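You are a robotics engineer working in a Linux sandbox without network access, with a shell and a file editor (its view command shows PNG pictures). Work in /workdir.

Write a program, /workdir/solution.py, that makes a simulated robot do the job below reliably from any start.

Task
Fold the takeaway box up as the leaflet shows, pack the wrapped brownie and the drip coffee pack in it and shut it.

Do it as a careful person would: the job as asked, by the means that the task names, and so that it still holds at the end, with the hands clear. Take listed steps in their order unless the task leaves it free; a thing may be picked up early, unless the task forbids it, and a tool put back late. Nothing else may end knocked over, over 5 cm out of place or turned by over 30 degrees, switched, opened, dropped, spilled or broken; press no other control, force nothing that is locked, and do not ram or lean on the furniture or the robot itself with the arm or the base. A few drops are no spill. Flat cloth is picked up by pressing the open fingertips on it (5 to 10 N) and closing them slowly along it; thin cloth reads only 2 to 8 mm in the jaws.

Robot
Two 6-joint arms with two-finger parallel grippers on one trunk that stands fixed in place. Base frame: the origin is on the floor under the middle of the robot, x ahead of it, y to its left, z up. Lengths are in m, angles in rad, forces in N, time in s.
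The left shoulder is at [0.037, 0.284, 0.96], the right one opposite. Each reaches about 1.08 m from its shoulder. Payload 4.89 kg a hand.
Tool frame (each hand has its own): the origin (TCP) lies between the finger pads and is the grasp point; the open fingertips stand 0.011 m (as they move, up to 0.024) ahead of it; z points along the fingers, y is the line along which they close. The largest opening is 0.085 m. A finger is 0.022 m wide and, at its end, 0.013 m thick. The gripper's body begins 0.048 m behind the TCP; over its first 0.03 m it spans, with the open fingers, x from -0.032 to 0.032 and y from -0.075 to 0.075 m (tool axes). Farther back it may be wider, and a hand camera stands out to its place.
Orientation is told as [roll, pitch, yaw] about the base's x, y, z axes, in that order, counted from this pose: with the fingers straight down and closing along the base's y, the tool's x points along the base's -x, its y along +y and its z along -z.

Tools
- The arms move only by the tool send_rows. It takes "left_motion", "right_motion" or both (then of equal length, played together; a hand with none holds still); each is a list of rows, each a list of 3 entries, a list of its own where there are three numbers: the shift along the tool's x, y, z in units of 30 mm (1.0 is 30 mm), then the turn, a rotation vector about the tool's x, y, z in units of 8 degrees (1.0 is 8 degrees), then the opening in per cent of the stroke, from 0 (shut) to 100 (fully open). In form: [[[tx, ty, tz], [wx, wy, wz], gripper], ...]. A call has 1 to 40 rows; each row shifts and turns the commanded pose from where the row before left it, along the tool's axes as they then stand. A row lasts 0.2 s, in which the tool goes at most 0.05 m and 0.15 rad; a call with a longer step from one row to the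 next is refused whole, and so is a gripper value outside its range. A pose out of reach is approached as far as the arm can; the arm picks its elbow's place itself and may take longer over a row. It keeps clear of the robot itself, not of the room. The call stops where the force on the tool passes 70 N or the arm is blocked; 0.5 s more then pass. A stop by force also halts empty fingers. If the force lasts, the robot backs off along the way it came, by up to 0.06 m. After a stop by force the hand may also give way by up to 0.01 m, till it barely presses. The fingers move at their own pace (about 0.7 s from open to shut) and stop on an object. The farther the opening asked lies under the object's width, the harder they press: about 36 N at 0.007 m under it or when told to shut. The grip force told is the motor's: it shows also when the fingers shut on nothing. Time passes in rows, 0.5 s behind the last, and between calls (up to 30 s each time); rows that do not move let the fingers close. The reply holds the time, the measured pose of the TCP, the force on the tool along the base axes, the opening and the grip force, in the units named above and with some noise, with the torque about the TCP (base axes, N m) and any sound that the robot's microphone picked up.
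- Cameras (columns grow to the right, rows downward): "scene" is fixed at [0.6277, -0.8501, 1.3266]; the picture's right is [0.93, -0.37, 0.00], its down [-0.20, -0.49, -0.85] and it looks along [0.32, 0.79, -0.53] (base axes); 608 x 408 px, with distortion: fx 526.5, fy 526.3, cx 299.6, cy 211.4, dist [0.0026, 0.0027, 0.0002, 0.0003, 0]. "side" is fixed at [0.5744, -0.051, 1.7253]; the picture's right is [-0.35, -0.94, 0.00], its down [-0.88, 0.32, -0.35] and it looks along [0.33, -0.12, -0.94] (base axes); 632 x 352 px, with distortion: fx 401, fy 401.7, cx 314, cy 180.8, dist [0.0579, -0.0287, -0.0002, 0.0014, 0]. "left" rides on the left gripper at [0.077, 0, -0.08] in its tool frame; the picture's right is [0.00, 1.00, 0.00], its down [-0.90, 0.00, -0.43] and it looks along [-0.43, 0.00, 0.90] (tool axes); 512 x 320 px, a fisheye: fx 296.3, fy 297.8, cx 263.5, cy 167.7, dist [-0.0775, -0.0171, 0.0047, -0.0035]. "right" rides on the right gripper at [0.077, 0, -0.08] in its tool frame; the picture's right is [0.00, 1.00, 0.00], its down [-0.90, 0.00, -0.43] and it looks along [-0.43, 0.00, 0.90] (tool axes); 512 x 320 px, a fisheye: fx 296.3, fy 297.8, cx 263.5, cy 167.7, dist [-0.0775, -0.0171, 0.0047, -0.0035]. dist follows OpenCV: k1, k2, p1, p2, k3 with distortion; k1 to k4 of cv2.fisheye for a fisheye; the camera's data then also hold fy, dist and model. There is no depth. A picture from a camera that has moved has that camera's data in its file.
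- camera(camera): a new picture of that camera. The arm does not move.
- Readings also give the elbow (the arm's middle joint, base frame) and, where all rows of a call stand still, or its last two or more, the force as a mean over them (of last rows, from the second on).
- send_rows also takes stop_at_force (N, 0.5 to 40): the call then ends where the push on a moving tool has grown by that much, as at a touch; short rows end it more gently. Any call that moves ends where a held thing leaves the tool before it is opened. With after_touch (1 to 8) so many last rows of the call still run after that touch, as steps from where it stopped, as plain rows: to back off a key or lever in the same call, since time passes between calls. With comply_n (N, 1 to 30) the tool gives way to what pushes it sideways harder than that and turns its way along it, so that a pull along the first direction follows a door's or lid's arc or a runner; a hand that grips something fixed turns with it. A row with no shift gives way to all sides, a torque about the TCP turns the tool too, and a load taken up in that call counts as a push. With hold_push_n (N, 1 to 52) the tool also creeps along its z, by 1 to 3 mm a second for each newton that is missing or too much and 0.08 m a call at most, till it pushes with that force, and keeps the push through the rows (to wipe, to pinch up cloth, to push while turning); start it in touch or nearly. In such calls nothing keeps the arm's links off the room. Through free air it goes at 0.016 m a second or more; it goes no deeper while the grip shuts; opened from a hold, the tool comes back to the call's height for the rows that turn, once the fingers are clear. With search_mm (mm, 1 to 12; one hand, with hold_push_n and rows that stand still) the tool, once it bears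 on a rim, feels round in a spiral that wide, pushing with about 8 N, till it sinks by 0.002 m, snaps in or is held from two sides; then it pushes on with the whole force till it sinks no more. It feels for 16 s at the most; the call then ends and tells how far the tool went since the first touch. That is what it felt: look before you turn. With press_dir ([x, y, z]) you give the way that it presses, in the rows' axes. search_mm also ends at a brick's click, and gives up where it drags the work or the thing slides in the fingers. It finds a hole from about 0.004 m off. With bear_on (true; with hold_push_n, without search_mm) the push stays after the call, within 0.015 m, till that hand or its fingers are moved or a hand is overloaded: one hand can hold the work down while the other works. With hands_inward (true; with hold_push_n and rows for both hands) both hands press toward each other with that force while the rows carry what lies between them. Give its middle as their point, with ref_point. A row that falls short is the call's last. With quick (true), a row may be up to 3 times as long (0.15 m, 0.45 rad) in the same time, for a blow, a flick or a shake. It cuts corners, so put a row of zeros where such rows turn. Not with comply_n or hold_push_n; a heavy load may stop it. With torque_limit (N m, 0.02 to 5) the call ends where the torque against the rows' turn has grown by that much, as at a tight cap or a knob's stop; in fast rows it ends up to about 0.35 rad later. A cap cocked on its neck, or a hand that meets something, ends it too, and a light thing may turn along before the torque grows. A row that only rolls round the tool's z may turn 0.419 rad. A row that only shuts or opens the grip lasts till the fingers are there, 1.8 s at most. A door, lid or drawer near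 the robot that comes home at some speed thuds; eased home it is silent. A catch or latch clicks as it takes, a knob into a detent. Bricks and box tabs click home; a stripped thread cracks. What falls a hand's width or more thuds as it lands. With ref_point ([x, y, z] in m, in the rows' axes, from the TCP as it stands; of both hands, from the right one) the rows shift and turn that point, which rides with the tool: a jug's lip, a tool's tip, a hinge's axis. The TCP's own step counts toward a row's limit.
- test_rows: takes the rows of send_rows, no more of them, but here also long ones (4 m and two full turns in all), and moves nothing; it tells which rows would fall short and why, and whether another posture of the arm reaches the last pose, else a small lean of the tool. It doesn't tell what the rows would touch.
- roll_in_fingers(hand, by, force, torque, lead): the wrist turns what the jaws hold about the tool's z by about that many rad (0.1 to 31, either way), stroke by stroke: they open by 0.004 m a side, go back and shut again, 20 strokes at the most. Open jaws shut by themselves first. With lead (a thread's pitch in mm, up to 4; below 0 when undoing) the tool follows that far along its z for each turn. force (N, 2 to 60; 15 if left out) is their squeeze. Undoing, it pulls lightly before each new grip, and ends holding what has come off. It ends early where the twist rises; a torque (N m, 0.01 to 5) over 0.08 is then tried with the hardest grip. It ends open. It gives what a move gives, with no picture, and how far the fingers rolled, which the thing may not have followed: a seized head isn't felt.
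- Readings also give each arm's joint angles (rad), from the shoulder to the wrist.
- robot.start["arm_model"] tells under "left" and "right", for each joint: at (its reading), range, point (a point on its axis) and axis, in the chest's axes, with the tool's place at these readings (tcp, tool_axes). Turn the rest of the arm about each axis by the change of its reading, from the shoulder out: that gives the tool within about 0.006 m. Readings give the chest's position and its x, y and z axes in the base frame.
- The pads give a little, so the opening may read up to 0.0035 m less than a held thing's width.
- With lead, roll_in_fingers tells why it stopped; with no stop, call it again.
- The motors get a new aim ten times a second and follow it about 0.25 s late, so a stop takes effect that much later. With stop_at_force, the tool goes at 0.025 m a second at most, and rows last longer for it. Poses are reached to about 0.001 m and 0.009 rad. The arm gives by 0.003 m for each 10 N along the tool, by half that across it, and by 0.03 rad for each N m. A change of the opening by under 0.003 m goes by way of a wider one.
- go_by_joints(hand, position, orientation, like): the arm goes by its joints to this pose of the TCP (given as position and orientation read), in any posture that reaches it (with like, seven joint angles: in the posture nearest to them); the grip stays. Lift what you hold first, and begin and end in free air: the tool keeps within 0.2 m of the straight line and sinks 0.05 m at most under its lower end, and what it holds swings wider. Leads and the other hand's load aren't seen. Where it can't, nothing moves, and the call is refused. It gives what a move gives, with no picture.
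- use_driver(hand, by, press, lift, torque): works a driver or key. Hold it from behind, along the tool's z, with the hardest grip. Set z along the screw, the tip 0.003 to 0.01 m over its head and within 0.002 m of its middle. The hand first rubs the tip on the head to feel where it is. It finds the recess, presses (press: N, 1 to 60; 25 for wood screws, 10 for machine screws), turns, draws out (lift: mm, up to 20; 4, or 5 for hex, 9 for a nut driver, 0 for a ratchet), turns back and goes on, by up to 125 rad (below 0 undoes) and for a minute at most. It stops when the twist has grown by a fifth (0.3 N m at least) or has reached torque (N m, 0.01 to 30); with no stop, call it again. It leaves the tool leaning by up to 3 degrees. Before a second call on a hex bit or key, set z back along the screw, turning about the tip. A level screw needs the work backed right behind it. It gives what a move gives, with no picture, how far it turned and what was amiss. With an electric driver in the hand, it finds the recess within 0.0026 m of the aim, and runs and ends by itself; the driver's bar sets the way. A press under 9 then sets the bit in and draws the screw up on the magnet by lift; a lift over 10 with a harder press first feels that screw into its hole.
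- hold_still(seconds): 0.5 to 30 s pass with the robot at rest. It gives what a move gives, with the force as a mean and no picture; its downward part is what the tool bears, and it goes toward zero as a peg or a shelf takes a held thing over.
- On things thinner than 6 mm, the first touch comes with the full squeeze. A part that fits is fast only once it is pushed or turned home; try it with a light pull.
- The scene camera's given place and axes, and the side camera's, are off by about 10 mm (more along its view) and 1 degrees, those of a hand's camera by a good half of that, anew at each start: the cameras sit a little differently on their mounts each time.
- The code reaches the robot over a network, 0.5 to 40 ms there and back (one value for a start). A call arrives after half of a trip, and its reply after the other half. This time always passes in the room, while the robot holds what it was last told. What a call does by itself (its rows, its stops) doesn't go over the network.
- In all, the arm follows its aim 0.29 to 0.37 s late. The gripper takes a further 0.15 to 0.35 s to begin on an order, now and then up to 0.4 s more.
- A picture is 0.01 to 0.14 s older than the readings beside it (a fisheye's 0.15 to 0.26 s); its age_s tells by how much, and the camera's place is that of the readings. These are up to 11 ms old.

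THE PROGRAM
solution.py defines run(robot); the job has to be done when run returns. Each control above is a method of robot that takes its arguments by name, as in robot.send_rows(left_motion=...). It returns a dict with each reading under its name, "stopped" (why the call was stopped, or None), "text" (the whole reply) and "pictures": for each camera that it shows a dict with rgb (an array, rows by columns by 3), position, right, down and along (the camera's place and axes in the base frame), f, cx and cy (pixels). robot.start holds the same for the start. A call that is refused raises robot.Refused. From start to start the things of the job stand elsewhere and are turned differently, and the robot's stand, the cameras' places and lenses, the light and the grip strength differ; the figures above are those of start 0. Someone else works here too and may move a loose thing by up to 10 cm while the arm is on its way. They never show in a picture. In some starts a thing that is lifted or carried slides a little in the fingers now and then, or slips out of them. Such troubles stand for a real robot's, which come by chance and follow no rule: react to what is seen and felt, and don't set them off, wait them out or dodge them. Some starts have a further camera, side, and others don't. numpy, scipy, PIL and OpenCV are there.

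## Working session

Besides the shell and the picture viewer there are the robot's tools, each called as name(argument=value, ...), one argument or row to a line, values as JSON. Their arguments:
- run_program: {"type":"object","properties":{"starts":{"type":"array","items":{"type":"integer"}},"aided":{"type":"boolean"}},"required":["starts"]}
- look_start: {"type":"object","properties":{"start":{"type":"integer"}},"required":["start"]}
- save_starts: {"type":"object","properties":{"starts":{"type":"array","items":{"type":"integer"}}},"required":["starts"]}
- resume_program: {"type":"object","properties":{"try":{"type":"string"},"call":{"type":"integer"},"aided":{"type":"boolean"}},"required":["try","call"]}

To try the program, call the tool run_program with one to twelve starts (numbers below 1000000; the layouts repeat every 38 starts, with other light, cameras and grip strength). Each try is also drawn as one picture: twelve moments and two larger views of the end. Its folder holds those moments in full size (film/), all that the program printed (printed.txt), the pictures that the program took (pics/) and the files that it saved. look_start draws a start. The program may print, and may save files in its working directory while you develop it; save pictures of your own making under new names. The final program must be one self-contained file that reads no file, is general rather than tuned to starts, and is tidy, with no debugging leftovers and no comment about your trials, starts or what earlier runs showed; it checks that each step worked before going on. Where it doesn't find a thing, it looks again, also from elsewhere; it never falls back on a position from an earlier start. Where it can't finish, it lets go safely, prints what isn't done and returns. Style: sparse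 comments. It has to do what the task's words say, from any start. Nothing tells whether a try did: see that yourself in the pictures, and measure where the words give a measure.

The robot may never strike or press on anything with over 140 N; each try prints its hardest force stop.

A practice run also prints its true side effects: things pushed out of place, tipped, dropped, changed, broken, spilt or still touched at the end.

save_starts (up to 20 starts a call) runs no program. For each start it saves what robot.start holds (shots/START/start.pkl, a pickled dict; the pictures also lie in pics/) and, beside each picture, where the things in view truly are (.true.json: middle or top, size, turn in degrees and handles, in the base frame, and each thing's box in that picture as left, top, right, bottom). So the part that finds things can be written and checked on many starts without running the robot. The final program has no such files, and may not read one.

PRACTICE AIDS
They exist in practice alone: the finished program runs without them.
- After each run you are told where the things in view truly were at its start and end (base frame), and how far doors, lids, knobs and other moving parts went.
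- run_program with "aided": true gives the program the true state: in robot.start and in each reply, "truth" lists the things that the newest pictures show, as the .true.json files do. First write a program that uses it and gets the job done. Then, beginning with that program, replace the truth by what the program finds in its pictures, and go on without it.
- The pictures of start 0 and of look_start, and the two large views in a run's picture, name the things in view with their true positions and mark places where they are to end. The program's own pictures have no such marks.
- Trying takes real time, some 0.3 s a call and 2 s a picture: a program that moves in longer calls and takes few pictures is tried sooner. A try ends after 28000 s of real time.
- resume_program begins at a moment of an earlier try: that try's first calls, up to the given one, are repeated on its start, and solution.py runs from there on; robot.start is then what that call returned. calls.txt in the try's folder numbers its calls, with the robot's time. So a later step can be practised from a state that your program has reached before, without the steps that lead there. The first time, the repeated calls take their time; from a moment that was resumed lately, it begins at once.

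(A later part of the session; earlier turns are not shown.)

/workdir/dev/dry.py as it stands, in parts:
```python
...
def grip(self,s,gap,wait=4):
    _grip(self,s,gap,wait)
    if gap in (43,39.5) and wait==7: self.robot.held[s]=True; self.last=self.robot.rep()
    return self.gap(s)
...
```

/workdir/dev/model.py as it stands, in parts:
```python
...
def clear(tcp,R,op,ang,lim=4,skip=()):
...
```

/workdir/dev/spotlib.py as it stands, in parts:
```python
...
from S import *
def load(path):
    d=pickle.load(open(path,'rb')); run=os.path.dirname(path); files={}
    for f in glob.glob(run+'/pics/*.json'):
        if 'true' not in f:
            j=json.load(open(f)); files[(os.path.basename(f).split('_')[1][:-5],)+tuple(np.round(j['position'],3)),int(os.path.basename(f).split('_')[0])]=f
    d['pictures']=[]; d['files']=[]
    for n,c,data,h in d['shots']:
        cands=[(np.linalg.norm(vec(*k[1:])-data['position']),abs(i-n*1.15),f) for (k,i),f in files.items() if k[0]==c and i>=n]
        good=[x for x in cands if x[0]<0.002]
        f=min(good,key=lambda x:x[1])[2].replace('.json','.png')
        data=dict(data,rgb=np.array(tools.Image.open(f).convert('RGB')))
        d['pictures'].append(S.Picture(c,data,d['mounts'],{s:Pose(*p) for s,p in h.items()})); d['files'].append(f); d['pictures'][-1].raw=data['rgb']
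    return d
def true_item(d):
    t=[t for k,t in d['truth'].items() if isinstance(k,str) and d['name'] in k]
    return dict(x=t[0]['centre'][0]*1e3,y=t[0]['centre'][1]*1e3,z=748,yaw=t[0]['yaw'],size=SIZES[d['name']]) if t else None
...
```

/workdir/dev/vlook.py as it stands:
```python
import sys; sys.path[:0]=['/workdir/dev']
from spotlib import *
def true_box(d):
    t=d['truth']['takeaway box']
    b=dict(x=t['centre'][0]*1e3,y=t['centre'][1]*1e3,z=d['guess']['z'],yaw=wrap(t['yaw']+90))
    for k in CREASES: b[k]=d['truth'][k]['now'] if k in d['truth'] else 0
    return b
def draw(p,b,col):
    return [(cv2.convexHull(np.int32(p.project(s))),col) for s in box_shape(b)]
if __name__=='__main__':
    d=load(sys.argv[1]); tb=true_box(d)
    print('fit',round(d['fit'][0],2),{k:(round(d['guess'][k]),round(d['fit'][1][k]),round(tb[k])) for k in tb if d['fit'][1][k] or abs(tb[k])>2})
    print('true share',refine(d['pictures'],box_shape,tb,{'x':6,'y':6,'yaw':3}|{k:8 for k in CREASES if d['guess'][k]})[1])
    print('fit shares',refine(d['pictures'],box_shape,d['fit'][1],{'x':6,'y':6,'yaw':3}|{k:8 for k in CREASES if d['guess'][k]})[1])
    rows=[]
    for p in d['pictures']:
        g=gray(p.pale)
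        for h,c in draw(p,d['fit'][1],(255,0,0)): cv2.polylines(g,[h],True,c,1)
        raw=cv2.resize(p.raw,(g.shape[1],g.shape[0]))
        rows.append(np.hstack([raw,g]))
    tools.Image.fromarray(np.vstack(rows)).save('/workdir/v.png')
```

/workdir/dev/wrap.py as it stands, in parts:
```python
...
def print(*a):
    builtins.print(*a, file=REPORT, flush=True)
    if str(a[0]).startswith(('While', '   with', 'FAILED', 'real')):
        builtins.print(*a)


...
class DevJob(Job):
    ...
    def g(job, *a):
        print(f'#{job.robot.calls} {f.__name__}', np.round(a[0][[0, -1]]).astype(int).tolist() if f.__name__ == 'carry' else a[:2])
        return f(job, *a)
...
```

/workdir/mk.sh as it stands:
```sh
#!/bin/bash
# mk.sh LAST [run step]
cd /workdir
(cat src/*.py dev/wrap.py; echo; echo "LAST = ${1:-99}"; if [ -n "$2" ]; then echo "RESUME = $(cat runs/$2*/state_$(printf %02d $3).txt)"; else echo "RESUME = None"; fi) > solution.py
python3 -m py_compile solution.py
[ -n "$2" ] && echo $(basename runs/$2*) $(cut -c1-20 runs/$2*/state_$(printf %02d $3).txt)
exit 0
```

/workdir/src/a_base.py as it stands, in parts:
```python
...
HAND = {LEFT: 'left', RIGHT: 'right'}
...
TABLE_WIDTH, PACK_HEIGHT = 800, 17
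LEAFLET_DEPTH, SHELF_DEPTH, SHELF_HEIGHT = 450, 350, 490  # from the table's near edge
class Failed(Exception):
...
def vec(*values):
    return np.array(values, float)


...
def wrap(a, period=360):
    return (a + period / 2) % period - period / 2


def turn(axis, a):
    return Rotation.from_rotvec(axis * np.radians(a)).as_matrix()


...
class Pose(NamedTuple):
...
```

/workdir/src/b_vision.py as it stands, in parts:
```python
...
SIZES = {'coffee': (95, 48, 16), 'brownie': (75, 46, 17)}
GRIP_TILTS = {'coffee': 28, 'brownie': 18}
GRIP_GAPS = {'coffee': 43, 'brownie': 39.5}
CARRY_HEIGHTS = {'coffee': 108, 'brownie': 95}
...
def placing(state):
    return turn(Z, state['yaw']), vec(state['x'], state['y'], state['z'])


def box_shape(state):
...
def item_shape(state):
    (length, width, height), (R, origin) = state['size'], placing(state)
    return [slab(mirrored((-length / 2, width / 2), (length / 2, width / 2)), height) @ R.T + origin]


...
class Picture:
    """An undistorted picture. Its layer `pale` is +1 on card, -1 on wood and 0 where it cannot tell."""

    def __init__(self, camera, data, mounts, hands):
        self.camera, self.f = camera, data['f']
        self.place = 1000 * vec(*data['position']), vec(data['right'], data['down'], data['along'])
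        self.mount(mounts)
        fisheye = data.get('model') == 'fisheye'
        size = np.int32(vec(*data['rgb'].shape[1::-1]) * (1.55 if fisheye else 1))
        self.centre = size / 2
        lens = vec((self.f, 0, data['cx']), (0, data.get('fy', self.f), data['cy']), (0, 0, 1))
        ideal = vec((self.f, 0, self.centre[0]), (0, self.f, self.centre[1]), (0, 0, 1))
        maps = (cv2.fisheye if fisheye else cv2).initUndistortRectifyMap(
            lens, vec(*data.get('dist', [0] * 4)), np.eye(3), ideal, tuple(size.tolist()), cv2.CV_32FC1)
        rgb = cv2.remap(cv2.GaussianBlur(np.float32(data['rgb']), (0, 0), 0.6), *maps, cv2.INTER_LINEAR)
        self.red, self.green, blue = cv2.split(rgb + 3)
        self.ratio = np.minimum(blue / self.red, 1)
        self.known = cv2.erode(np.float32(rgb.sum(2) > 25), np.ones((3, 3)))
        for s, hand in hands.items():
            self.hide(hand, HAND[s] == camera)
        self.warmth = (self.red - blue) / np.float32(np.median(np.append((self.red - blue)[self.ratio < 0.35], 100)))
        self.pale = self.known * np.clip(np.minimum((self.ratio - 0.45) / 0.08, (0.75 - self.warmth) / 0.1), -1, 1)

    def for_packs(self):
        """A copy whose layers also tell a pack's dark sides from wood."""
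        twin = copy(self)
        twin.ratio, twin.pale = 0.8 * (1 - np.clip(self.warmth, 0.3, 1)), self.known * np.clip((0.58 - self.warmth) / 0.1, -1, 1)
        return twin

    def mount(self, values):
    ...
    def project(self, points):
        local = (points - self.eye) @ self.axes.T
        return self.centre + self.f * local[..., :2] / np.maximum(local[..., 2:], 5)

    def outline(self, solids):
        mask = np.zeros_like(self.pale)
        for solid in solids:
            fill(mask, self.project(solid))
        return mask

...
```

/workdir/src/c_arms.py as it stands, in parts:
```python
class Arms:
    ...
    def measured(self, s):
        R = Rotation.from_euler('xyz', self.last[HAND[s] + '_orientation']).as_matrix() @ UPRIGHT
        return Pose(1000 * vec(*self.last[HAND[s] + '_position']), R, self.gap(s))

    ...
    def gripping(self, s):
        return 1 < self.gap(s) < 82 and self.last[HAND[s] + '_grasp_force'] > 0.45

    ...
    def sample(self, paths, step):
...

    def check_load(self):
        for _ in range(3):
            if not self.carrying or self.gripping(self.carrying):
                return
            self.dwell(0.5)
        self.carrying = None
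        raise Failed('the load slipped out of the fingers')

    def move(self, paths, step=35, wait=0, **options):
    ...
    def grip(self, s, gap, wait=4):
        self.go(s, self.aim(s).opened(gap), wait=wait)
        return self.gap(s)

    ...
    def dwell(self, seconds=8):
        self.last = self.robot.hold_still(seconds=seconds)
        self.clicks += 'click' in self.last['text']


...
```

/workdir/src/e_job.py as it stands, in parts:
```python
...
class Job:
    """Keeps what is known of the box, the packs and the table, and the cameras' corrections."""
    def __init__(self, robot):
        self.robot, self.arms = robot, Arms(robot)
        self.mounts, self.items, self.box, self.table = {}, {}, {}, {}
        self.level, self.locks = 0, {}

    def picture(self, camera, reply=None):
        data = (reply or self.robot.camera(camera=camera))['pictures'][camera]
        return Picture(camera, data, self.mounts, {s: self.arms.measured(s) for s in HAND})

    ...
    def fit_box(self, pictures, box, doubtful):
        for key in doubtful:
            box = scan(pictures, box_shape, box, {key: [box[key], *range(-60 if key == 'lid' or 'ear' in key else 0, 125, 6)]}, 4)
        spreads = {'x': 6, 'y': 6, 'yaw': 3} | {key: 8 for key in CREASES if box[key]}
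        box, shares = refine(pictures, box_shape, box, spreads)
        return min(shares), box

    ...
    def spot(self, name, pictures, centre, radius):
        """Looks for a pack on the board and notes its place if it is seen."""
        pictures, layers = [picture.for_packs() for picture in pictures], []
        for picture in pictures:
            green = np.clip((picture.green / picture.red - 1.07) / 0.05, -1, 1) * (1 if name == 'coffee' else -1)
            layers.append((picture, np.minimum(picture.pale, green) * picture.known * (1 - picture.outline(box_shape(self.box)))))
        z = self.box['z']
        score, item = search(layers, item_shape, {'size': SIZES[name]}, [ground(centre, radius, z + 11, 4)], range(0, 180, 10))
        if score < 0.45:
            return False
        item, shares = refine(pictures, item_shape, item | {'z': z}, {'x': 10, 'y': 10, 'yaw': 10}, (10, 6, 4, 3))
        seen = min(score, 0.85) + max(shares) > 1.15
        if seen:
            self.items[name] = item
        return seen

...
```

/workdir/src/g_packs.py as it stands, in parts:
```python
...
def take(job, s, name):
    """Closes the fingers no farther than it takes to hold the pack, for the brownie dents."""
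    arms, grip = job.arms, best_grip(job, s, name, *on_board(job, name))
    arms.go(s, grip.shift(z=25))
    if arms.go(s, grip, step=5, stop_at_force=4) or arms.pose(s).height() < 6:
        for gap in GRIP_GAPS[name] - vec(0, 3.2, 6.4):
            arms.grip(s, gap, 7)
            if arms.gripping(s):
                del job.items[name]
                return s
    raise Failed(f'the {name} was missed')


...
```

```bash
cd /workdir && cp -r src dev/src_078 && python3 - <<'E'
import re
def sub(f,a,b):
    s=open(f).read(); assert s.count(a)==1,(f,a,s.count(a)); open(f,'w').write(s.replace(a,b))
sub('src/b_vision.py','def __init__(self, camera, data, mounts, hands):','def __init__(self, camera, data, mounts, hands, table=None):')
sub('src/b_vision.py','''        self.pale = self.known * np.clip(np.minimum((self.ratio - 0.45) / 0.08, (0.75 - self.warmth) / 0.1), -1, 1)
''','''        self.on_table = self.table_mask(table) if table else 1
        self.pale = self.known * np.clip(np.minimum((self.ratio - 0.45) / 0.08, (0.75 - self.warmth) / 0.1), -1, self.on_table)
''')
sub('src/b_vision.py','''        twin.ratio, twin.pale = 0.8 * (1 - np.clip(self.warmth, 0.3, 1)), self.known * np.clip((0.58 - self.warmth) / 0.1, -1, 1)
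        return twin
''','''        twin.ratio = 0.8 * (1 - np.clip(self.warmth, 0.3, 1))
        twin.pale = self.known * np.clip((0.58 - self.warmth) / 0.1, -1, self.on_table)
        return twin

    def near_green(self):
        """+1 in and around green areas, so that lettering and glare on them count too, and -1 elsewhere."""
        return np.clip(10 * cv2.blur(np.float32(self.green > 1.1 * self.red), (25, 25)) - 1.5, -1, 1)

    def table_mask(self, table):
        (axes, origin), (rows, columns) = placing(table), np.indices(self.known.shape)
        rays = np.dstack([columns - self.centre[0], rows - self.centre[1], 0 * rows + self.f]) @ (self.axes @ axes)
        eye = (self.eye - origin) @ axes
        depth, across = [eye[i] - eye[2] * rays[..., i] / np.minimum(rays[..., 2], -1) for i in (0, 1)]
        return np.float32((depth > 0) & (depth < LEAFLET_DEPTH) & (np.abs(across) < TABLE_WIDTH / 2))
''')
sub('src/e_job.py','''        return Picture(camera, data, self.mounts, {s: self.arms.measured(s) for s in HAND})''','''        return Picture(camera, data, self.mounts, {s: self.arms.measured(s) for s in HAND}, self.table if self.box else None)''')
sub('src/e_job.py','''            green = np.clip((picture.green / picture.red - 1.07) / 0.05, -1, 1) * (1 if name == 'coffee' else -1)
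''','''            green = picture.near_green() * (1 if name == 'coffee' else -1)
''')
sub('src/e_job.py','''        self.level, self.locks = 0, {}''','''        self.level, self.locks, self.gaps = 0, {}, dict.fromkeys(SIZES, GRIP_GAP)''')
sub('src/c_arms.py','''    def check_load(self):
        for _ in range(3):
            if not self.carrying or self.gripping(self.carrying):
                return
            self.dwell(0.5)
        self.carrying = None
        raise Failed('the load slipped out of the fingers')
''','''    def loaded(self, s):
        """A light grip is read several times before it counts as empty."""
        for _ in range(4):
            if self.gripping(s):
                return True
            self.dwell(0.5)
        return False

    def check_load(self):
        if self.carrying and not self.loaded(self.carrying):
            self.carrying = None
            raise Failed('the load slipped out of the fingers')
''')
sub('src/g_packs.py','''        for gap in GRIP_GAPS[name] - vec(0, 3.2, 6.4):
            arms.grip(s, gap, 7)
            if arms.gripping(s):
                del job.items[name]
''','''        for gap in job.gaps[name] - np.arange(3):
            arms.grip(s, gap, 7)
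            if arms.loaded(s):
                job.gaps[name] = gap - 1
                del job.items[name]
''')
s=open('src/a_base.py').read()+open('src/b_vision.py').read()
for f in ('src/a_base.py','src/b_vision.py'):
    t=open(f).read()
    if 'GRIP_GAPS' in t: sub(f,"GRIP_GAPS = {'coffee': 43, 'brownie': 39.5}","GRIP_GAP = 43")
sub('dev/spotlib.py',"{s:Pose(*p) for s,p in h.items()}))","{s:Pose(*p) for s,p in h.items()},*([table_of(run)] if MASK else [])))")
sub('dev/spotlib.py',"def load(path):","""MASK=True
def table_of(run):
    return pickle.load(open(sorted(glob.glob(run+'/look_*.pkl'))[0],'rb'))['table']
def load(path):""")
E
cat > dev/S.py <<'E'
import sys,types,glob,os
S=sys.modules[__name__]
for _f in sorted(glob.glob(os.environ.get('SRC','/workdir/src')+'/*.py')): exec(compile(open(_f).read(),_f,'exec'),S.__dict__)
E
sed -i "s/^MASK=True/MASK='SRC' not in os.environ/" dev/spotlib.py
cat > dev/tlook.py <<'E'
import sys; sys.path[:0]=['/workdir/dev']
from vlook import *
out={}
for f in sorted(sum((glob.glob(g) for g in sys.argv[2:]),[])):
    try: d=load(f)
    except ValueError: continue
    j=Job.__new__(Job); tb=true_box(d); g=d['guess']
    if np.hypot(g['x']-tb['x'],g['y']-tb['y'])>15: g=g|{k:tb[k]+1.5 for k in('x','y','yaw')}
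    sh,b=j.fit_box(d['pictures'],g,d['doubtful'])
    e=turn(Z,b['yaw']).T@(placing(b)[1]-placing(tb)[1])
    out[f]=dict(share=sh,e=(e[0],e[1],wrap(b['yaw']-tb['yaw'])),ang={k:b[k]-tb[k] for k in d['doubtful'] if k in d['fresh']})
pickle.dump(out,open(sys.argv[1],'wb'))
E
export OMP_NUM_THREADS=1 OPENBLAS_NUM_THREADS=1
time (SRC=/workdir/dev/src_078 python3 dev/tlook.py /tmp/old.pkl 'runs/078*/look*.pkl' & python3 dev/tlook.py /tmp/new.pkl 'runs/078*/look*.pkl'; wait)
```

```text
real	1m55.219s
user	3m23.099s
sys	0m9.705s
```

```bash
cd /workdir && cat > dev/cmplook.py <<'E'
import pickle,numpy as np,sys
o,n=[pickle.load(open(f,'rb')) for f in sys.argv[1:3]]
for tag,d in (('old',o),('new',n)):
    sh=np.array([v['share'] for v in d.values()]); e=np.abs([v['e'] for v in d.values()])
    print(tag,len(d),'share pct',np.percentile(sh,[0,1,5,25,50]).round(2),'err95',np.percentile(e,95,axis=0).round(1),'max',e.max(0).round(1))
    A={}
    for v in d.values():
        for k,a in v['ang'].items(): A.setdefault(k if isinstance(k,str) else k[0],[]).append(abs(a))
    print('   ',{k:(round(np.percentile(a,90)),round(max(a))) for k,a in A.items()})
for f,v in n.items():
    if v['share']<0.52 or max(np.abs(v['e']))>2.5 or any(abs(a)>11 for a in v['ang'].values()):
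        print(f[5:],round(v['share'],2),round(o[f]['share'],2),np.round(v['e'],1),{k:(round(a),round(o[f]['ang'][k])) for k,a in v['ang'].items() if abs(a)>8})
E
python3 dev/cmplook.py /tmp/old.pkl /tmp/new.pkl
```

```text
old 413 share pct [0.42 0.48 0.56 0.75 0.8 ] err95 [2.3 1.7 0.7] max [5.1 4.6 1.5]
    {'back': (1, 10), 'lid': (7, 76), 'front': (5, 78), 'ear': (16, 87), 'top': (8, 10), 'inner': (8, 12), 'wing': (3, 4), 'flap': (4, 5)}
new 413 share pct [0.52 0.56 0.67 0.79 0.83] err95 [2.3 1.7 0.7] max [5.1 4.6 1.5]
    {'back': (2, 10), 'lid': (7, 76), 'front': (4, 11), 'ear': (2, 7), 'top': (8, 10), 'inner': (8, 12), 'wing': (3, 4), 'flap': (4, 5)}
078_start11/look_0124.pkl 0.77 0.76 [-4.   0.8 -0.8] {}
078_start11/look_0407.pkl 0.53 0.53 [-5.  -1.6 -0.1] {}
078_start14/look_0080.pkl 0.63 0.49 [ 3.  -2.7 -0.1] {}
078_start14/look_0399.pkl 0.92 0.92 [-2.1  0.3  1. ] {'lid': (74, 74)}
078_start18/look_0132.pkl 0.8 0.8 [-1.4  0.5 -0.4] {'front': (11, 4)}
078_start18/look_0422.pkl 0.93 0.93 [-3.  -1.4 -0.6] {}
078_start20/look_0178.pkl 0.8 0.81 [-2.5 -0.3 -0.2] {'back': (-10, -10)}
078_start20/look_0446.pkl 0.6 0.58 [-2.5 -1.2 -0.2] {}
078_start22/look_0090.pkl 0.66 0.63 [ 3.  -1.6 -0.4] {}
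078_start22/look_0232.pkl 0.62 0.59 [-1.6 -3.1 -0.2] {}
078_start23/look_0079.pkl 0.67 0.63 [ 3.9 -1.2 -0.1] {}
078_start23/look_0082.pkl 0.63 0.6 [3.8 0.3 0.5] {}
078_start23/look_0401.pkl 0.95 0.95 [ 0.4 -0.3  0.8] {'lid': (76, 76)}
078_start3/look_0263.pkl 0.74 0.73 [-1.4  1.4  0. ] {('inner', 1): (-12, -12)}
078_start39/look_0534.pkl 0.94 0.94 [-1.  -0.9  0.3] {'lid': (76, 76)}
078_start42/look_0116.pkl 0.52 0.44 [ 2.8 -3.   0.4] {}
078_start42/look_0380.pkl 0.8 0.78 [ 0.4 -4.6 -0. ] {}
078_start42/look_0481.pkl 0.92 0.92 [ 0.8 -2.6 -0.9] {}
078_start5/look_0113.pkl 0.8 0.77 [-5.1  1.1 -1.3] {}
078_start5/look_0438.pkl 0.92 0.92 [-3.8  1.1 -1.5] {}
078_start9/look_0081.pkl 0.64 0.48 [ 2.6 -1.9  0.7] {}
```

```bash
cd /workdir && grep -A4 '== 17' runs/078_start14/report.txt | cut -c1-200; cat > dev/rspot.py <<'E'
import sys; sys.path[:0]=['/workdir/dev']
from spotlib import *
_s,_r=S.search,S.refine; info={}
def search(*a): r=_s(*a); info['score']=round(float(r[0]),2); return r
def refine(*a): r=_r(*a); info['share']=round(float(max(r[1])),2); return r
S.search,S.refine=search,refine
out={}
for f in sorted(sum((glob.glob(g) for g in sys.argv[2:]),[])):
    try: d=load(f)
    except ValueError: continue
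    j=Job.__new__(Job); j.box=d['box']; j.items={}; info.clear()
    ok=j.spot(d['name'],d['pictures'],d['centre'],d['radius']); t=true_item(d); i=j.items.get(d['name'])
    vis=max(float(np.mean(sample(p.known*(1-p.outline(box_shape(d['box']))),p.project(item_shape(t)[0])[None]))) for p in d['pictures']) if t else 0
    fresh=any(isinstance(k,str) and d['name'] in k for k in d['fresh'])
    out[f]=dict(ok=ok,vis=vis,fresh=fresh,radius=d['radius'],name=d['name'],e=[i['x']-t['x'],i['y']-t['y'],wrap(i['yaw']-t['yaw'],180)] if i and t else None,**info)
pickle.dump(out,open(sys.argv[1],'wb'))
E
export OMP_NUM_THREADS=1 OPENBLAS_NUM_THREADS=1
time (SRC=/workdir/dev/src_078 python3 dev/rspot.py /tmp/olds.pkl 'runs/078*/spot*.pkl' 'runs/075*/spot_0[3-9]*.pkl' & python3 dev/rspot.py /tmp/news.pkl 'runs/078*/spot*.pkl' 'runs/075*/spot_0[3-9]*.pkl'; wait)
cat > dev/cmpspot.py <<'E'
import pickle,numpy as np,sys
o,n=[pickle.load(open(f,'rb')) for f in sys.argv[1:3]]
for tag,d in (('old',o),('new',n)):
  for name in ('coffee','brownie'):
    for r in (160,170,300,560):
        V=[v for v in d.values() if v['name']==name and v['radius']==r and v['vis']>0.85]
        e=np.abs([v['e'] for v in V if v['ok']])
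        print(tag,name,r,len(V),'found',sum(v['ok'] for v in V),'score',np.percentile([v['score'] for v in V],[0,10,50]).round(2),'err90',np.percentile(e,90,axis=0).round(1),'max',e.max(0).round(1))
for f,v in n.items():
    if v['ok'] and v['e'] and max(np.abs(v['e']))>8 or v['vis']>0.85 and not v['ok'] and v['radius']!=170: print(f[5:],{k:np.round(x,2).tolist() for k,x in v.items() if k!='name' and x is not None},'old',o[f]['ok'])
E
python3 dev/cmpspot.py /tmp/olds.pkl /tmp/news.pkl
```

```text
== 17 swing the lid over (call 386)
#393 t=796 look 0.90 at 695,57,4 err [-0.7, 0.6, -0.1, -0.4]  front=91/90 back=91/89 lid=-51/-53 flap=56/52 eFL=90/90 eBL=90/90 oL=89/90 tL=82/83 iL=98/96 wL=95/94 eFR=90/? eBR=90/? oR=89/? tR=82/84 i
#399 t=817 look 0.90 at 694,56,3 err [-1.8, -0.0, -0.1, 0.4]  front=91/90 back=91/91 lid=43/43 flap=53/52 eFL=90/90 eBL=90/90 oL=89/90 tL=82/84 iL=98/96 wL=95/94 eFR=90/? eBR=90/? oR=89/? tR=82/84 iR=
== 18 tuck the flap in (call 399)
#414 t=852 look 0.92 at 694,56,4 err [-1.6, 0.3, -0.1, -0.3]  front=91/90 back=89/90 lid=92/93 flap=85/87 eFL=90/89 eBL=90/89 oL=89/90 tL=82/84 iL=98/96 wL=93/94 eFR=90/? eBR=90/? oR=89/? tR=82/84 iR=
old coffee 160 20 found 18 score [0.35 0.54 0.66] err90 [1.6 2.1 0.5] max [2.1 3.5 0.7]
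old coffee 170 4 found 4 score [0.82 0.84 0.9 ] err90 [1.9 1.  0.6] max [2.2 1.1 0.8]
old coffee 300 30 found 27 score [0.42 0.66 0.77] err90 [1.5 1.2 0.8] max [34.4 14.6 23.2]
old coffee 560 12 found 12 score [1.57 1.67 2.96] err90 [1.4 1.  0.4] max [1.9 1.6 0.6]
old brownie 160 43 found 20 score [0.69 0.72 0.79] err90 [2.6 3.4 1.8] max [3.6 4.  2. ]
old brownie 170 22 found 15 score [0.21 0.47 0.71] err90 [3.5 3.4 9.7] max [ 3.9  4.3 11.6]
old brownie 300 60 found 60 score [0.84 0.86 0.89] err90 [3.2 3.  1.8] max [52.4 24.   7.4]
old brownie 560 12 found 12 score [1.69 1.75 3.29] err90 [2.6 2.3 1.4] max [3.  2.7 1.5]
new coffee 160 20 found 19 score [0.71 0.75 0.92] err90 [1.6 2.  0.5] max [2.1 3.5 0.7]
new coffee 170 4 found 3 score [0.55 0.59 0.68] err90 [1.3 1.2 0.2] max [1.4 1.4 0.2]
new coffee 300 30 found 30 score [0.89 0.9  0.94] err90 [1.4 1.1 0.8] max [34.4 14.6 23.2]
new coffee 560 12 found 12 score [1.83 1.96 2.9 ] err90 [1.4 1.  0.4] max [1.9 1.6 0.6]
new brownie 160 43 found 20 score [0.69 0.72 0.79] err90 [2.6 3.4 1.8] max [3.6 4.  2. ]
new brownie 170 22 found 15 score [0.21 0.47 0.71] err90 [3.5 3.4 9.7] max [ 3.9  4.3 11.6]
new brownie 300 60 found 60 score [0.84 0.86 0.89] err90 [3.2 3.  1.8] max [52.4 24.   7.4]
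new brownie 560 12 found 12 score [1.69 1.75 3.29] err90 [2.6 2.3 1.4] max [3.  2.7 1.5]
real	5m1.664s
user	9m22.369s
sys	0m8.936s
Traceback (most recent call last):
numpy._core._exceptions._UFuncOutputCastingError: Cannot cast ufunc 'multiply' output from dtype('float64') to dtype('bool') with casting rule 'same_kind'

During handling of the above exception, another exception occurred:

Traceback (most recent call last):
  File "/workdir/dev/cmpspot.py", line 10, in <module>
    if v['ok'] and v['e'] and max(np.abs(v['e']))>8 or v['vis']>0.85 and not v['ok'] and v['radius']!=170: print(f[5:],{k:np.round(x,2).tolist() for k,x in v.items() if k!='name' and x is not None},'old',o[f]['ok'])
                                                                                                                          ~~~~~~~~^^^^^
numpy._core._exceptions._UFuncOutputCastingError: Cannot cast ufunc 'multiply' output from dtype('float64') to dtype('bool') with casting rule 'same_kind'
```

```bash
cd /workdir && sed -i "s/np.round(x,2).tolist()/np.round(np.float64(x),2).tolist()/" dev/cmpspot.py && python3 dev/cmpspot.py /tmp/olds.pkl /tmp/news.pkl | tail -n +17 | cut -c1-190 | awk 'NR<=4 || /078/ || /coffee/'; grep -h 'spot' runs/078*/report.txt | awk '{print $3,$5,$6}' | sort | uniq -c
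```

```text
075_start1/spot_0497_brownie.pkl {'ok': 0.0, 'vis': 1.0, 'fresh': 1.0, 'radius': 160.0, 'score': 0.76, 'share': 0.3} old False
075_start1/spot_0504_brownie.pkl {'ok': 0.0, 'vis': 1.0, 'fresh': 1.0, 'radius': 160.0, 'score': 0.75, 'share': 0.33} old False
075_start1/spot_0511_brownie.pkl {'ok': 0.0, 'vis': 1.0, 'fresh': 1.0, 'radius': 160.0, 'score': 0.76, 'share': 0.3} old False
075_start1/spot_0518_brownie.pkl {'ok': 0.0, 'vis': 1.0, 'fresh': 1.0, 'radius': 160.0, 'score': 0.77, 'share': 0.3} old False
075_start13/spot_0396_coffee.pkl {'ok': 1.0, 'vis': 1.0, 'fresh': 1.0, 'radius': 300.0, 'e': [-34.4, 14.63, -23.17], 'score': 0.91, 'share': 0.86} old True
078_start20/spot_0019_brownie.pkl {'ok': 1.0, 'vis': 1.0, 'fresh': 1.0, 'radius': 170.0, 'e': [-1.65, -0.85, -11.65], 'score': 0.71, 'share': 0.48} old True
078_start22/spot_0359_coffee.pkl {'ok': 0.0, 'vis': 1.0, 'fresh': 1.0, 'radius': 160.0, 'score': 0.71, 'share': 0.33} old False
078_start39/spot_0494_brownie.pkl {'ok': 1.0, 'vis': 1.0, 'fresh': 1.0, 'radius': 300.0, 'e': [-52.44, -23.99, 0.04], 'score': 0.96, 'share': 0.43} old True
078_start6/spot_0034_brownie.pkl {'ok': 1.0, 'vis': 0.88, 'fresh': 1.0, 'radius': 170.0, 'e': [0.54, 3.17, -9.37], 'score': 0.68, 'share': 0.54} old True
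078_start6/spot_0041_brownie.pkl {'ok': 1.0, 'vis': 0.88, 'fresh': 1.0, 'radius': 170.0, 'e': [1.11, 3.52, -9.86], 'score': 0.71, 'share': 0.55} old True
     13 brownie pick: True
     24 brownie seek: True
     12 brownie survey: True
      4 coffee pick: False
     11 coffee pick: True
     12 coffee seek: False
     15 coffee seek: True
     12 coffee survey: True
```

```bash
cd /workdir && sed -i 's/gap in (43,39.5) and wait==7/gap==43 and wait==7/' dev/dry.py && export OMP_NUM_THREADS=1 OPENBLAS_NUM_THREADS=1 && seq 0 37 | xargs -P 2 -n 19 python3 dev/dry.py > /tmp/dry.txt; grep -c '^start' /tmp/dry.txt; grep FAILED /tmp/dry.txt; ./mk.sh
```

```text
38
```

run_program(
  starts=[24,26,27,28,29,31,32,33,34,35,36,37],
  aided=true,
)

```text
start 24: the program ran to its end; ended at 920 s after 444 calls; force stops 0; side effects: none; picture: runs/082_start24/film.png
truly, at the start (base frame, m): takeaway box middle [0.75, -0.14, 0.749], turned -90.0 degrees; wrapped brownie middle [0.91, 0.095, 0.756], turned -130.0 degrees; takeaway box inside top [0.754, -0.14, 0.751], turned -90.0 degrees; drip coffee pack middle [0.933, -0.352, 0.756], turned -79.0 degrees; takeaway box right front ear middle [0.679, -0.244, 0.749], turned to -0.0 degrees (shut 90.0, open 0.0); takeaway box right inner wall middle [0.75, -0.321, 0.749], turned to -0.0 degrees (shut 90.0, open 0.0); takeaway box right wall top middle [0.75, -0.29, 0.749], turned to -0.0 degrees (shut 90.0, open 0.0); takeaway box right outer wall middle [0.75, -0.258, 0.749], turned to 0.0 degrees (shut 90.0, open 0.0); takeaway box front wall middle [0.677, -0.14, 0.749], turned to 0.0 degrees (shut 90.0, open 0.0); takeaway box right back ear middle [0.821, -0.244, 0.749], turned to 0.0 degrees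 (shut 90.0, open 0.0)
truly, at the end (base frame, m): takeaway box middle [0.693, -0.142, 0.749], turned -86.0 degrees; wrapped brownie middle [0.693, -0.132, 0.775], turned 93.0 degrees; takeaway box inside top [0.697, -0.142, 0.751], turned -86.0 degrees; drip coffee pack middle [0.694, -0.153, 0.759], turned 93.0 degrees; takeaway box right wall top middle [0.699, -0.227, 0.808], turned to 85.6 degrees (shut 90.0, open 0.0); takeaway box right lid wing middle [0.7, -0.217, 0.785], turned to 93.6 degrees (shut 90.0, open 0.0); takeaway box right outer wall middle [0.699, -0.23, 0.779], turned to 89.5 degrees (shut 90.0, open 0.0); takeaway box right front ear middle [0.673, -0.229, 0.777], turned to 89.3 degrees (shut 90.0, open 0.0); takeaway box right inner wall middle [0.699, -0.223, 0.78], turned to 93.7 degrees (shut 90.0, open 0.0); takeaway box right back ear middle [0.723, -0.225, 0.776], turned to 89.3 degrees (shut 90.0, open 0.0); takeaway box lid middle [0.693, -0.142, 0.806], turned to 91.2 degrees (shut 90.0, open 0.0); takeaway box tuck flap middle [0.652, -0.145, 0.778], turned to 88.4 degrees (shut 90.0, open 0.0); takeaway box front wall middle [0.649, -0.145, 0.778], turned to 89.1 degrees (shut 90.0, open 0.0); takeaway box back wall middle [0.736, -0.139, 0.779], turned to 91.3 degrees (shut 90.0, open 0.0); takeaway box left wall top middle [0.687, -0.057, 0.808], turned to 82.5 degrees (shut 90.0, open 0.0); takeaway box left front ear middle [0.662, -0.059, 0.777], turned to 89.4 degrees (shut 90.0, open 0.0)
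truly, parts that move: takeaway box right front ear turns from 90 (shut) to 0 (open) degrees: -0 at the start, -69.2 to 154.6 on the way, 89.3 at the end; takeaway box right inner wall turns from 90 (shut) to 0 (open) degrees: -0 at the start, -0.4 to 106.7 on the way, 93.7 at the end; takeaway box right wall top turns from 90 (shut) to 0 (open) degrees: -0 at the start, -0.3 to 99.2 on the way, 85.6 at the end; takeaway box right outer wall turns from 90 (shut) to 0 (open) degrees: 0 at the start, 0 to 90.5 on the way, 89.5 at the end; takeaway box front wall turns from 90 (shut) to 0 (open) degrees: 0 at the start, 0 to 159 on the way, 89.1 at the end; takeaway box right back ear turns from 90 (shut) to 0 (open) degrees: 0 at the start, -76.7 to 153.2 on the way, 89.3 at the end; takeaway box left inner wall turns from 90 (shut) to 0 (open) degrees: -0 at the start, -0 to 110.1 on the way, 96.7 at the end; takeaway box left wall top turns from 90 (shut) to 0 (open) degrees: -0 at the start, -0 to 99.1 on the way, 82.5 at the end
real 1980 sim 920.0

start 26: the program ran to its end; ended at 947 s after 465 calls; force stops 0; side effects: none; picture: runs/082_start26/film.png
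truly, at the start (base frame, m): takeaway box middle [0.74, 0.063, 0.749], turned -91.0 degrees; wrapped brownie middle [0.9, 0.287, 0.756], turned 39.0 degrees; takeaway box inside top [0.744, 0.063, 0.751], turned -91.0 degrees; drip coffee pack middle [0.887, -0.214, 0.756], turned -82.0 degrees; takeaway box right inner wall middle [0.739, -0.118, 0.749], turned to -0.0 degrees (shut 90.0, open 0.0); takeaway box right wall top middle [0.739, -0.087, 0.749], turned to -0.0 degrees (shut 90.0, open 0.0); takeaway box right front ear middle [0.668, -0.04, 0.749], turned to -0.0 degrees (shut 90.0, open 0.0); takeaway box right outer wall middle [0.739, -0.055, 0.749], turned to 0.0 degrees (shut 90.0, open 0.0); takeaway box left front ear middle [0.67, 0.167, 0.749], turned to -0.0 degrees (shut 90.0, open 0.0); takeaway box right back ear middle [0.811, -0.042, 0.749], turned to 0.0 degrees (shut 90.0, open 0.0); takeaway box left inner wall middle [0.742, 0.244, 0.749], turned to -0.0 degrees (shut 90.0, open 0.0); takeaway box left wall top middle [0.742, 0.213, 0.749], turned to -0.0 degrees (shut 90.0, open 0.0); takeaway box left outer wall middle [0.741, 0.18, 0.749], turned to 0.0 degrees (shut 90.0, open 0.0); takeaway box front wall middle [0.668, 0.064, 0.749], turned to 0.0 degrees (shut 90.0, open 0.0); takeaway box right lid wing middle [0.883, -0.036, 0.749], turned to 0.0 degrees (shut 90.0, open 0.0); takeaway box back wall middle [0.813, 0.062, 0.749], turned to -0.0 degrees (shut 90.0, open 0.0)
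truly, at the end (base frame, m): takeaway box middle [0.735, 0.05, 0.749], turned -65.0 degrees; wrapped brownie middle [0.732, 0.062, 0.775], turned -63.0 degrees; takeaway box inside top [0.739, 0.052, 0.751], turned -65.0 degrees; drip coffee pack middle [0.739, 0.047, 0.759], turned -62.0 degrees; takeaway box right wall top middle [0.771, -0.027, 0.808], turned to 84.4 degrees (shut 90.0, open 0.0); takeaway box right lid wing middle [0.768, -0.019, 0.786], turned to 92.1 degrees (shut 90.0, open 0.0); takeaway box right outer wall middle [0.772, -0.03, 0.779], turned to 89.5 degrees (shut 90.0, open 0.0); takeaway box right front ear middle [0.748, -0.038, 0.777], turned to 89.3 degrees (shut 90.0, open 0.0); takeaway box right inner wall middle [0.769, -0.024, 0.78], turned to 94.8 degrees (shut 90.0, open 0.0); takeaway box right back ear middle [0.793, -0.017, 0.776], turned to 89.3 degrees (shut 90.0, open 0.0); takeaway box lid middle [0.735, 0.05, 0.807], turned to 89.8 degrees (shut 90.0, open 0.0); takeaway box tuck flap middle [0.698, 0.033, 0.78], turned to 89.8 degrees (shut 90.0, open 0.0); takeaway box front wall middle [0.695, 0.031, 0.778], turned to 89.0 degrees (shut 90.0, open 0.0); takeaway box back wall middle [0.775, 0.068, 0.779], turned to 91.3 degrees (shut 90.0, open 0.0); takeaway box left wall top middle [0.699, 0.127, 0.807], turned to 90.8 degrees (shut 90.0, open 0.0); takeaway box left outer wall middle [0.698, 0.131, 0.779], turned to 89.5 degrees (shut 90.0, open 0.0)
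truly, parts that move: takeaway box right inner wall turns from 90 (shut) to 0 (open) degrees: -0 at the start, -0.2 to 108.2 on the way, 94.8 at the end; takeaway box right wall top turns from 90 (shut) to 0 (open) degrees: -0 at the start, -0.2 to 98.9 on the way, 84.4 at the end; takeaway box right front ear turns from 90 (shut) to 0 (open) degrees: -0 at the start, -67.1 to 152.5 on the way, 89.3 at the end; takeaway box right outer wall turns from 90 (shut) to 0 (open) degrees: 0 at the start, -0.1 to 90.5 on the way, 89.5 at the end; takeaway box left front ear turns from 90 (shut) to 0 (open) degrees: -0 at the start, -71.7 to 157.1 on the way, 89.5 at the end; takeaway box right back ear turns from 90 (shut) to 0 (open) degrees: 0 at the start, -77.1 to 152.5 on the way, 89.3 at the end; takeaway box left inner wall turns from 90 (shut) to 0 (open) degrees: -0 at the start, -0 to 108.5 on the way, 88.5 at the end; takeaway box left wall top turns from 90 (shut) to 0 (open) degrees: -0 at the start, -0 to 98.7 on the way, 90.8 at the end
While trying to tuck the flap in: a fold does not stand as it should
   withdraw at call 416 ['confirm:823']
real 2031 sim 946.6

start 27: the program ran to its end; ended at 896 s after 461 calls; force stops 0; side effects: none; picture: runs/082_start27/film.png
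truly, at the start (base frame, m): takeaway box middle [0.75, -0.043, 0.749], turned -90.0 degrees; wrapped brownie middle [0.853, 0.209, 0.756], turned -124.0 degrees; takeaway box inside top [0.754, -0.043, 0.751], turned -90.0 degrees; drip coffee pack middle [0.911, -0.264, 0.756], turned 98.0 degrees; takeaway box left front ear middle [0.678, 0.061, 0.749], turned to -0.0 degrees (shut 90.0, open 0.0); takeaway box right inner wall middle [0.75, -0.224, 0.749], turned to -0.0 degrees (shut 90.0, open 0.0); takeaway box left inner wall middle [0.749, 0.139, 0.749], turned to -0.0 degrees (shut 90.0, open 0.0); takeaway box right front ear middle [0.678, -0.146, 0.749], turned to -0.0 degrees (shut 90.0, open 0.0); takeaway box left wall top middle [0.749, 0.107, 0.749], turned to -0.0 degrees (shut 90.0, open 0.0); takeaway box right wall top middle [0.75, -0.192, 0.749], turned to -0.0 degrees (shut 90.0, open 0.0); takeaway box left outer wall middle [0.749, 0.075, 0.749], turned to 0.0 degrees (shut 90.0, open 0.0); takeaway box right outer wall middle [0.75, -0.16, 0.749], turned to 0.0 degrees (shut 90.0, open 0.0); takeaway box front wall middle [0.677, -0.043, 0.749], turned to 0.0 degrees (shut 90.0, open 0.0); takeaway box left back ear middle [0.821, 0.061, 0.749], turned to 0.0 degrees (shut 90.0, open 0.0); takeaway box right back ear middle [0.821, -0.146, 0.749], turned to 0.0 degrees (shut 90.0, open 0.0); takeaway box back wall middle [0.823, -0.042, 0.749], turned to -0.0 degrees (shut 90.0, open 0.0)
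truly, at the end (base frame, m): takeaway box middle [0.695, -0.083, 0.749], turned -87.0 degrees; wrapped brownie middle [0.695, -0.076, 0.775], turned 94.0 degrees; takeaway box inside top [0.699, -0.083, 0.751], turned -87.0 degrees; drip coffee pack middle [0.695, -0.091, 0.759], turned 94.0 degrees; takeaway box right wall top middle [0.7, -0.169, 0.808], turned to 84.5 degrees (shut 90.0, open 0.0); takeaway box right lid wing middle [0.701, -0.159, 0.785], turned to 94.0 degrees (shut 90.0, open 0.0); takeaway box right outer wall middle [0.7, -0.172, 0.779], turned to 89.5 degrees (shut 90.0, open 0.0); takeaway box right front ear middle [0.673, -0.17, 0.778], turned to 89.3 degrees (shut 90.0, open 0.0); takeaway box right inner wall middle [0.7, -0.165, 0.78], turned to 94.7 degrees (shut 90.0, open 0.0); takeaway box right back ear middle [0.724, -0.167, 0.776], turned to 89.3 degrees (shut 90.0, open 0.0); takeaway box lid middle [0.695, -0.083, 0.805], turned to 91.5 degrees (shut 90.0, open 0.0); takeaway box tuck flap middle [0.653, -0.086, 0.778], turned to 87.9 degrees (shut 90.0, open 0.0); takeaway box front wall middle [0.649, -0.086, 0.778], turned to 86.4 degrees (shut 90.0, open 0.0); takeaway box back wall middle [0.738, -0.081, 0.779], turned to 91.3 degrees (shut 90.0, open 0.0); takeaway box left wall top middle [0.69, 0.002, 0.808], turned to 83.6 degrees (shut 90.0, open 0.0); takeaway box left front ear middle [0.663, 0.0, 0.778], turned to 89.7 degrees (shut 90.0, open 0.0)
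truly, parts that move: takeaway box left front ear turns from 90 (shut) to 0 (open) degrees: -0 at the start, -70.5 to 157.2 on the way, 89.7 at the end; takeaway box right inner wall turns from 90 (shut) to 0 (open) degrees: -0 at the start, -0 to 107.1 on the way, 94.7 at the end; takeaway box left inner wall turns from 90 (shut) to 0 (open) degrees: -0 at the start, -0.1 to 109.1 on the way, 95.7 at the end; takeaway box right front ear turns from 90 (shut) to 0 (open) degrees: -0 at the start, -66.3 to 152.3 on the way, 89.3 at the end; takeaway box left wall top turns from 90 (shut) to 0 (open) degrees: -0 at the start, -0.1 to 98.8 on the way, 83.6 at the end; takeaway box right wall top turns from 90 (shut) to 0 (open) degrees: -0 at the start, -0 to 98.3 on the way, 84.5 at the end; takeaway box left outer wall turns from 90 (shut) to 0 (open) degrees: 0 at the start, -0.1 to 90.5 on the way, 89.6 at the end; takeaway box right outer wall turns from 90 (shut) to 0 (open) degrees: 0 at the start, 0 to 90.5 on the way, 89.5 at the end
real 1974 sim 896.2

start 28: the program ran to its end; ended at 873 s after 438 calls; force stops 0; side effects: none; picture: runs/082_start28/film.png
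truly, at the start (base frame, m): takeaway box middle [0.719, 0.041, 0.749], turned -91.0 degrees; wrapped brownie middle [0.904, 0.273, 0.756], turned 32.0 degrees; takeaway box inside top [0.723, 0.041, 0.751], turned -91.0 degrees; drip coffee pack middle [0.886, -0.198, 0.756], turned -60.0 degrees; takeaway box right inner wall middle [0.715, -0.14, 0.749], turned to -0.0 degrees (shut 90.0, open 0.0); takeaway box right front ear middle [0.646, -0.061, 0.749], turned to -0.0 degrees (shut 90.0, open 0.0); takeaway box right wall top middle [0.716, -0.109, 0.749], turned to -0.0 degrees (shut 90.0, open 0.0); takeaway box right outer wall middle [0.717, -0.076, 0.749], turned to 0.0 degrees (shut 90.0, open 0.0); takeaway box right back ear middle [0.788, -0.064, 0.749], turned to 0.0 degrees (shut 90.0, open 0.0); takeaway box front wall middle [0.646, 0.043, 0.749], turned to 0.0 degrees (shut 90.0, open 0.0); takeaway box right lid wing middle [0.861, -0.06, 0.749], turned to 0.0 degrees (shut 90.0, open 0.0)
truly, at the end (base frame, m): takeaway box middle [0.692, 0.041, 0.749], turned -86.0 degrees; wrapped brownie middle [0.69, 0.049, 0.775], turned -87.0 degrees; takeaway box inside top [0.696, 0.042, 0.751], turned -86.0 degrees; drip coffee pack middle [0.693, 0.033, 0.759], turned 94.0 degrees; takeaway box right wall top middle [0.698, -0.044, 0.808], turned to 83.4 degrees (shut 90.0, open 0.0); takeaway box right lid wing middle [0.699, -0.035, 0.785], turned to 92.0 degrees (shut 90.0, open 0.0); takeaway box right front ear middle [0.669, -0.046, 0.779], turned to 89.3 degrees (shut 90.0, open 0.0); takeaway box right outer wall middle [0.698, -0.047, 0.779], turned to 89.5 degrees (shut 90.0, open 0.0); takeaway box right inner wall middle [0.697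, -0.04, 0.78], turned to 95.8 degrees (shut 90.0, open 0.0); takeaway box right back ear middle [0.722, -0.042, 0.776], turned to 89.3 degrees (shut 90.0, open 0.0); takeaway box lid middle [0.692, 0.041, 0.806], turned to 90.8 degrees (shut 90.0, open 0.0); takeaway box tuck flap middle [0.65, 0.039, 0.779], turned to 88.5 degrees (shut 90.0, open 0.0); takeaway box front wall middle [0.645, 0.038, 0.778], turned to 83.7 degrees (shut 90.0, open 0.0); takeaway box back wall middle [0.735, 0.044, 0.779], turned to 91.3 degrees (shut 90.0, open 0.0); takeaway box left wall top middle [0.686, 0.126, 0.808], turned to 83.4 degrees (shut 90.0, open 0.0); takeaway box left front ear middle [0.658, 0.124, 0.779], turned to 89.7 degrees (shut 90.0, open 0.0)
truly, parts that move: takeaway box right inner wall turns from 90 (shut) to 0 (open) degrees: -0 at the start, -0.3 to 107.8 on the way, 95.8 at the end; takeaway box right front ear turns from 90 (shut) to 0 (open) degrees: -0 at the start, -68 to 153 on the way, 89.3 at the end; takeaway box right wall top turns from 90 (shut) to 0 (open) degrees: -0 at the start, -0.2 to 99.2 on the way, 83.4 at the end; takeaway box right outer wall turns from 90 (shut) to 0 (open) degrees: 0 at the start, -0.1 to 90.5 on the way, 89.5 at the end; takeaway box right back ear turns from 90 (shut) to 0 (open) degrees: 0 at the start, -77.2 to 150.9 on the way, 89.3 at the end; takeaway box front wall turns from 90 (shut) to 0 (open) degrees: 0 at the start, 0 to 158.8 on the way, 83.7 at the end; takeaway box right lid wing turns from 90 (shut) to 0 (open) degrees: 0 at the start, 0 to 155.7 on the way, 92 at the end; takeaway box left wall top turns from 90 (shut) to 0 (open) degrees: -0 at the start, -0 to 98.6 on the way, 83.4 at the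 end
real 1886 sim 873.1

start 29: the program ran to its end; ended at 927 s after 461 calls; force stops 0; side effects: none; picture: runs/082_start29/film.png
truly, at the start (base frame, m): takeaway box middle [0.75, -0.14, 0.749], turned -90.0 degrees; wrapped brownie middle [0.918, 0.102, 0.756], turned -161.0 degrees; takeaway box inside top [0.754, -0.14, 0.751], turned -90.0 degrees; drip coffee pack middle [0.896, -0.404, 0.756], turned 58.0 degrees; takeaway box left inner wall middle [0.75, 0.041, 0.749], turned to -0.0 degrees (shut 90.0, open 0.0); takeaway box left front ear middle [0.679, -0.036, 0.749], turned to -0.0 degrees (shut 90.0, open 0.0); takeaway box left wall top middle [0.75, 0.01, 0.749], turned to -0.0 degrees (shut 90.0, open 0.0); takeaway box left outer wall middle [0.75, -0.022, 0.749], turned to 0.0 degrees (shut 90.0, open 0.0); takeaway box right inner wall middle [0.75, -0.321, 0.749], turned to -0.0 degrees (shut 90.0, open 0.0); takeaway box left back ear middle [0.821, -0.036, 0.749], turned to 0.0 degrees (shut 90.0, open 0.0); takeaway box right wall top middle [0.75, -0.29, 0.749], turned to -0.0 degrees (shut 90.0, open 0.0); takeaway box front wall middle [0.677, -0.14, 0.749], turned to 0.0 degrees (shut 90.0, open 0.0); takeaway box right front ear middle [0.679, -0.244, 0.749], turned to -0.0 degrees (shut 90.0, open 0.0); takeaway box right outer wall middle [0.75, -0.258, 0.749], turned to 0.0 degrees (shut 90.0, open 0.0); takeaway box left lid wing middle [0.894, -0.042, 0.749], turned to 0.0 degrees (shut 90.0, open 0.0); takeaway box back wall middle [0.823, -0.14, 0.749], turned to -0.0 degrees (shut 90.0, open 0.0)
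truly, at the end (base frame, m): takeaway box middle [0.698, -0.126, 0.749], turned -86.0 degrees; wrapped brownie middle [0.697, -0.12, 0.775], turned 93.0 degrees; takeaway box inside top [0.702, -0.125, 0.751], turned -86.0 degrees; drip coffee pack middle [0.697, -0.133, 0.759], turned 92.0 degrees; takeaway box right wall top middle [0.704, -0.211, 0.808], turned to 84.0 degrees (shut 90.0, open 0.0); takeaway box right lid wing middle [0.705, -0.201, 0.785], turned to 92.3 degrees (shut 90.0, open 0.0); takeaway box right outer wall middle [0.704, -0.214, 0.779], turned to 89.5 degrees (shut 90.0, open 0.0); takeaway box right front ear middle [0.678, -0.212, 0.777], turned to 89.3 degrees (shut 90.0, open 0.0); takeaway box right inner wall middle [0.703, -0.207, 0.78], turned to 95.2 degrees (shut 90.0, open 0.0); takeaway box right back ear middle [0.728, -0.209, 0.776], turned to 89.3 degrees (shut 90.0, open 0.0); takeaway box lid middle [0.698, -0.126, 0.805], turned to 91.7 degrees (shut 90.0, open 0.0); takeaway box front wall middle [0.653, -0.129, 0.778], turned to 89.3 degrees (shut 90.0, open 0.0); takeaway box tuck flap middle [0.656, -0.129, 0.778], turned to 87.8 degrees (shut 90.0, open 0.0); takeaway box back wall middle [0.741, -0.123, 0.779], turned to 91.2 degrees (shut 90.0, open 0.0); takeaway box left wall top middle [0.692, -0.041, 0.808], turned to 84.7 degrees (shut 90.0, open 0.0); takeaway box left front ear middle [0.666, -0.043, 0.777], turned to 89.4 degrees (shut 90.0, open 0.0)
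truly, parts that move: takeaway box left inner wall turns from 90 (shut) to 0 (open) degrees: -0 at the start, -0 to 108.3 on the way, 94.5 at the end; takeaway box left front ear turns from 90 (shut) to 0 (open) degrees: -0 at the start, -71.9 to 152.9 on the way, 89.4 at the end; takeaway box left wall top turns from 90 (shut) to 0 (open) degrees: -0 at the start, -0 to 99.3 on the way, 84.7 at the end; takeaway box left outer wall turns from 90 (shut) to 0 (open) degrees: 0 at the start, -0.1 to 90.5 on the way, 89.5 at the end; takeaway box right inner wall turns from 90 (shut) to 0 (open) degrees: -0 at the start, -0.5 to 108.8 on the way, 95.2 at the end; takeaway box left back ear turns from 90 (shut) to 0 (open) degrees: 0 at the start, -77.1 to 151.7 on the way, 89.3 at the end; takeaway box right wall top turns from 90 (shut) to 0 (open) degrees: -0 at the start, -0.3 to 99.1 on the way, 84 at the end; takeaway box front wall turns from 90 (shut) to 0 (open) degrees: 0 at the start, 0 to 159 on the way, 89.3 at the end
real 1947 sim 927.3

start 31: the program ran to its end; ended at 974 s after 492 calls; force stops 0; side effects: none; picture: runs/082_start31/film.png
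truly, at the start (base frame, m): takeaway box middle [0.8, 0.01, 0.749], turned -90.0 degrees; wrapped brownie middle [0.894, 0.208, 0.756], turned 94.0 degrees; takeaway box inside top [0.804, 0.01, 0.751], turned -90.0 degrees; drip coffee pack middle [1.021, -0.182, 0.756], turned 1.0 degrees; takeaway box left front ear middle [0.729, 0.114, 0.749], turned to -0.0 degrees (shut 90.0, open 0.0); takeaway box left inner wall middle [0.8, 0.191, 0.749], turned to -0.0 degrees (shut 90.0, open 0.0); takeaway box right inner wall middle [0.8, -0.171, 0.749], turned to -0.0 degrees (shut 90.0, open 0.0); takeaway box left wall top middle [0.8, 0.16, 0.749], turned to -0.0 degrees (shut 90.0, open 0.0); takeaway box right front ear middle [0.729, -0.094, 0.749], turned to -0.0 degrees (shut 90.0, open 0.0); takeaway box right wall top middle [0.8, -0.14, 0.749], turned to -0.0 degrees (shut 90.0, open 0.0); takeaway box left outer wall middle [0.8, 0.128, 0.749], turned to 0.0 degrees (shut 90.0, open 0.0); takeaway box right outer wall middle [0.8, -0.108, 0.749], turned to 0.0 degrees (shut 90.0, open 0.0); takeaway box front wall middle [0.727, 0.01, 0.749], turned to 0.0 degrees (shut 90.0, open 0.0); takeaway box right back ear middle [0.871, -0.094, 0.749], turned to 0.0 degrees (shut 90.0, open 0.0); takeaway box left back ear middle [0.871, 0.114, 0.749], turned to 0.0 degrees (shut 90.0, open 0.0)
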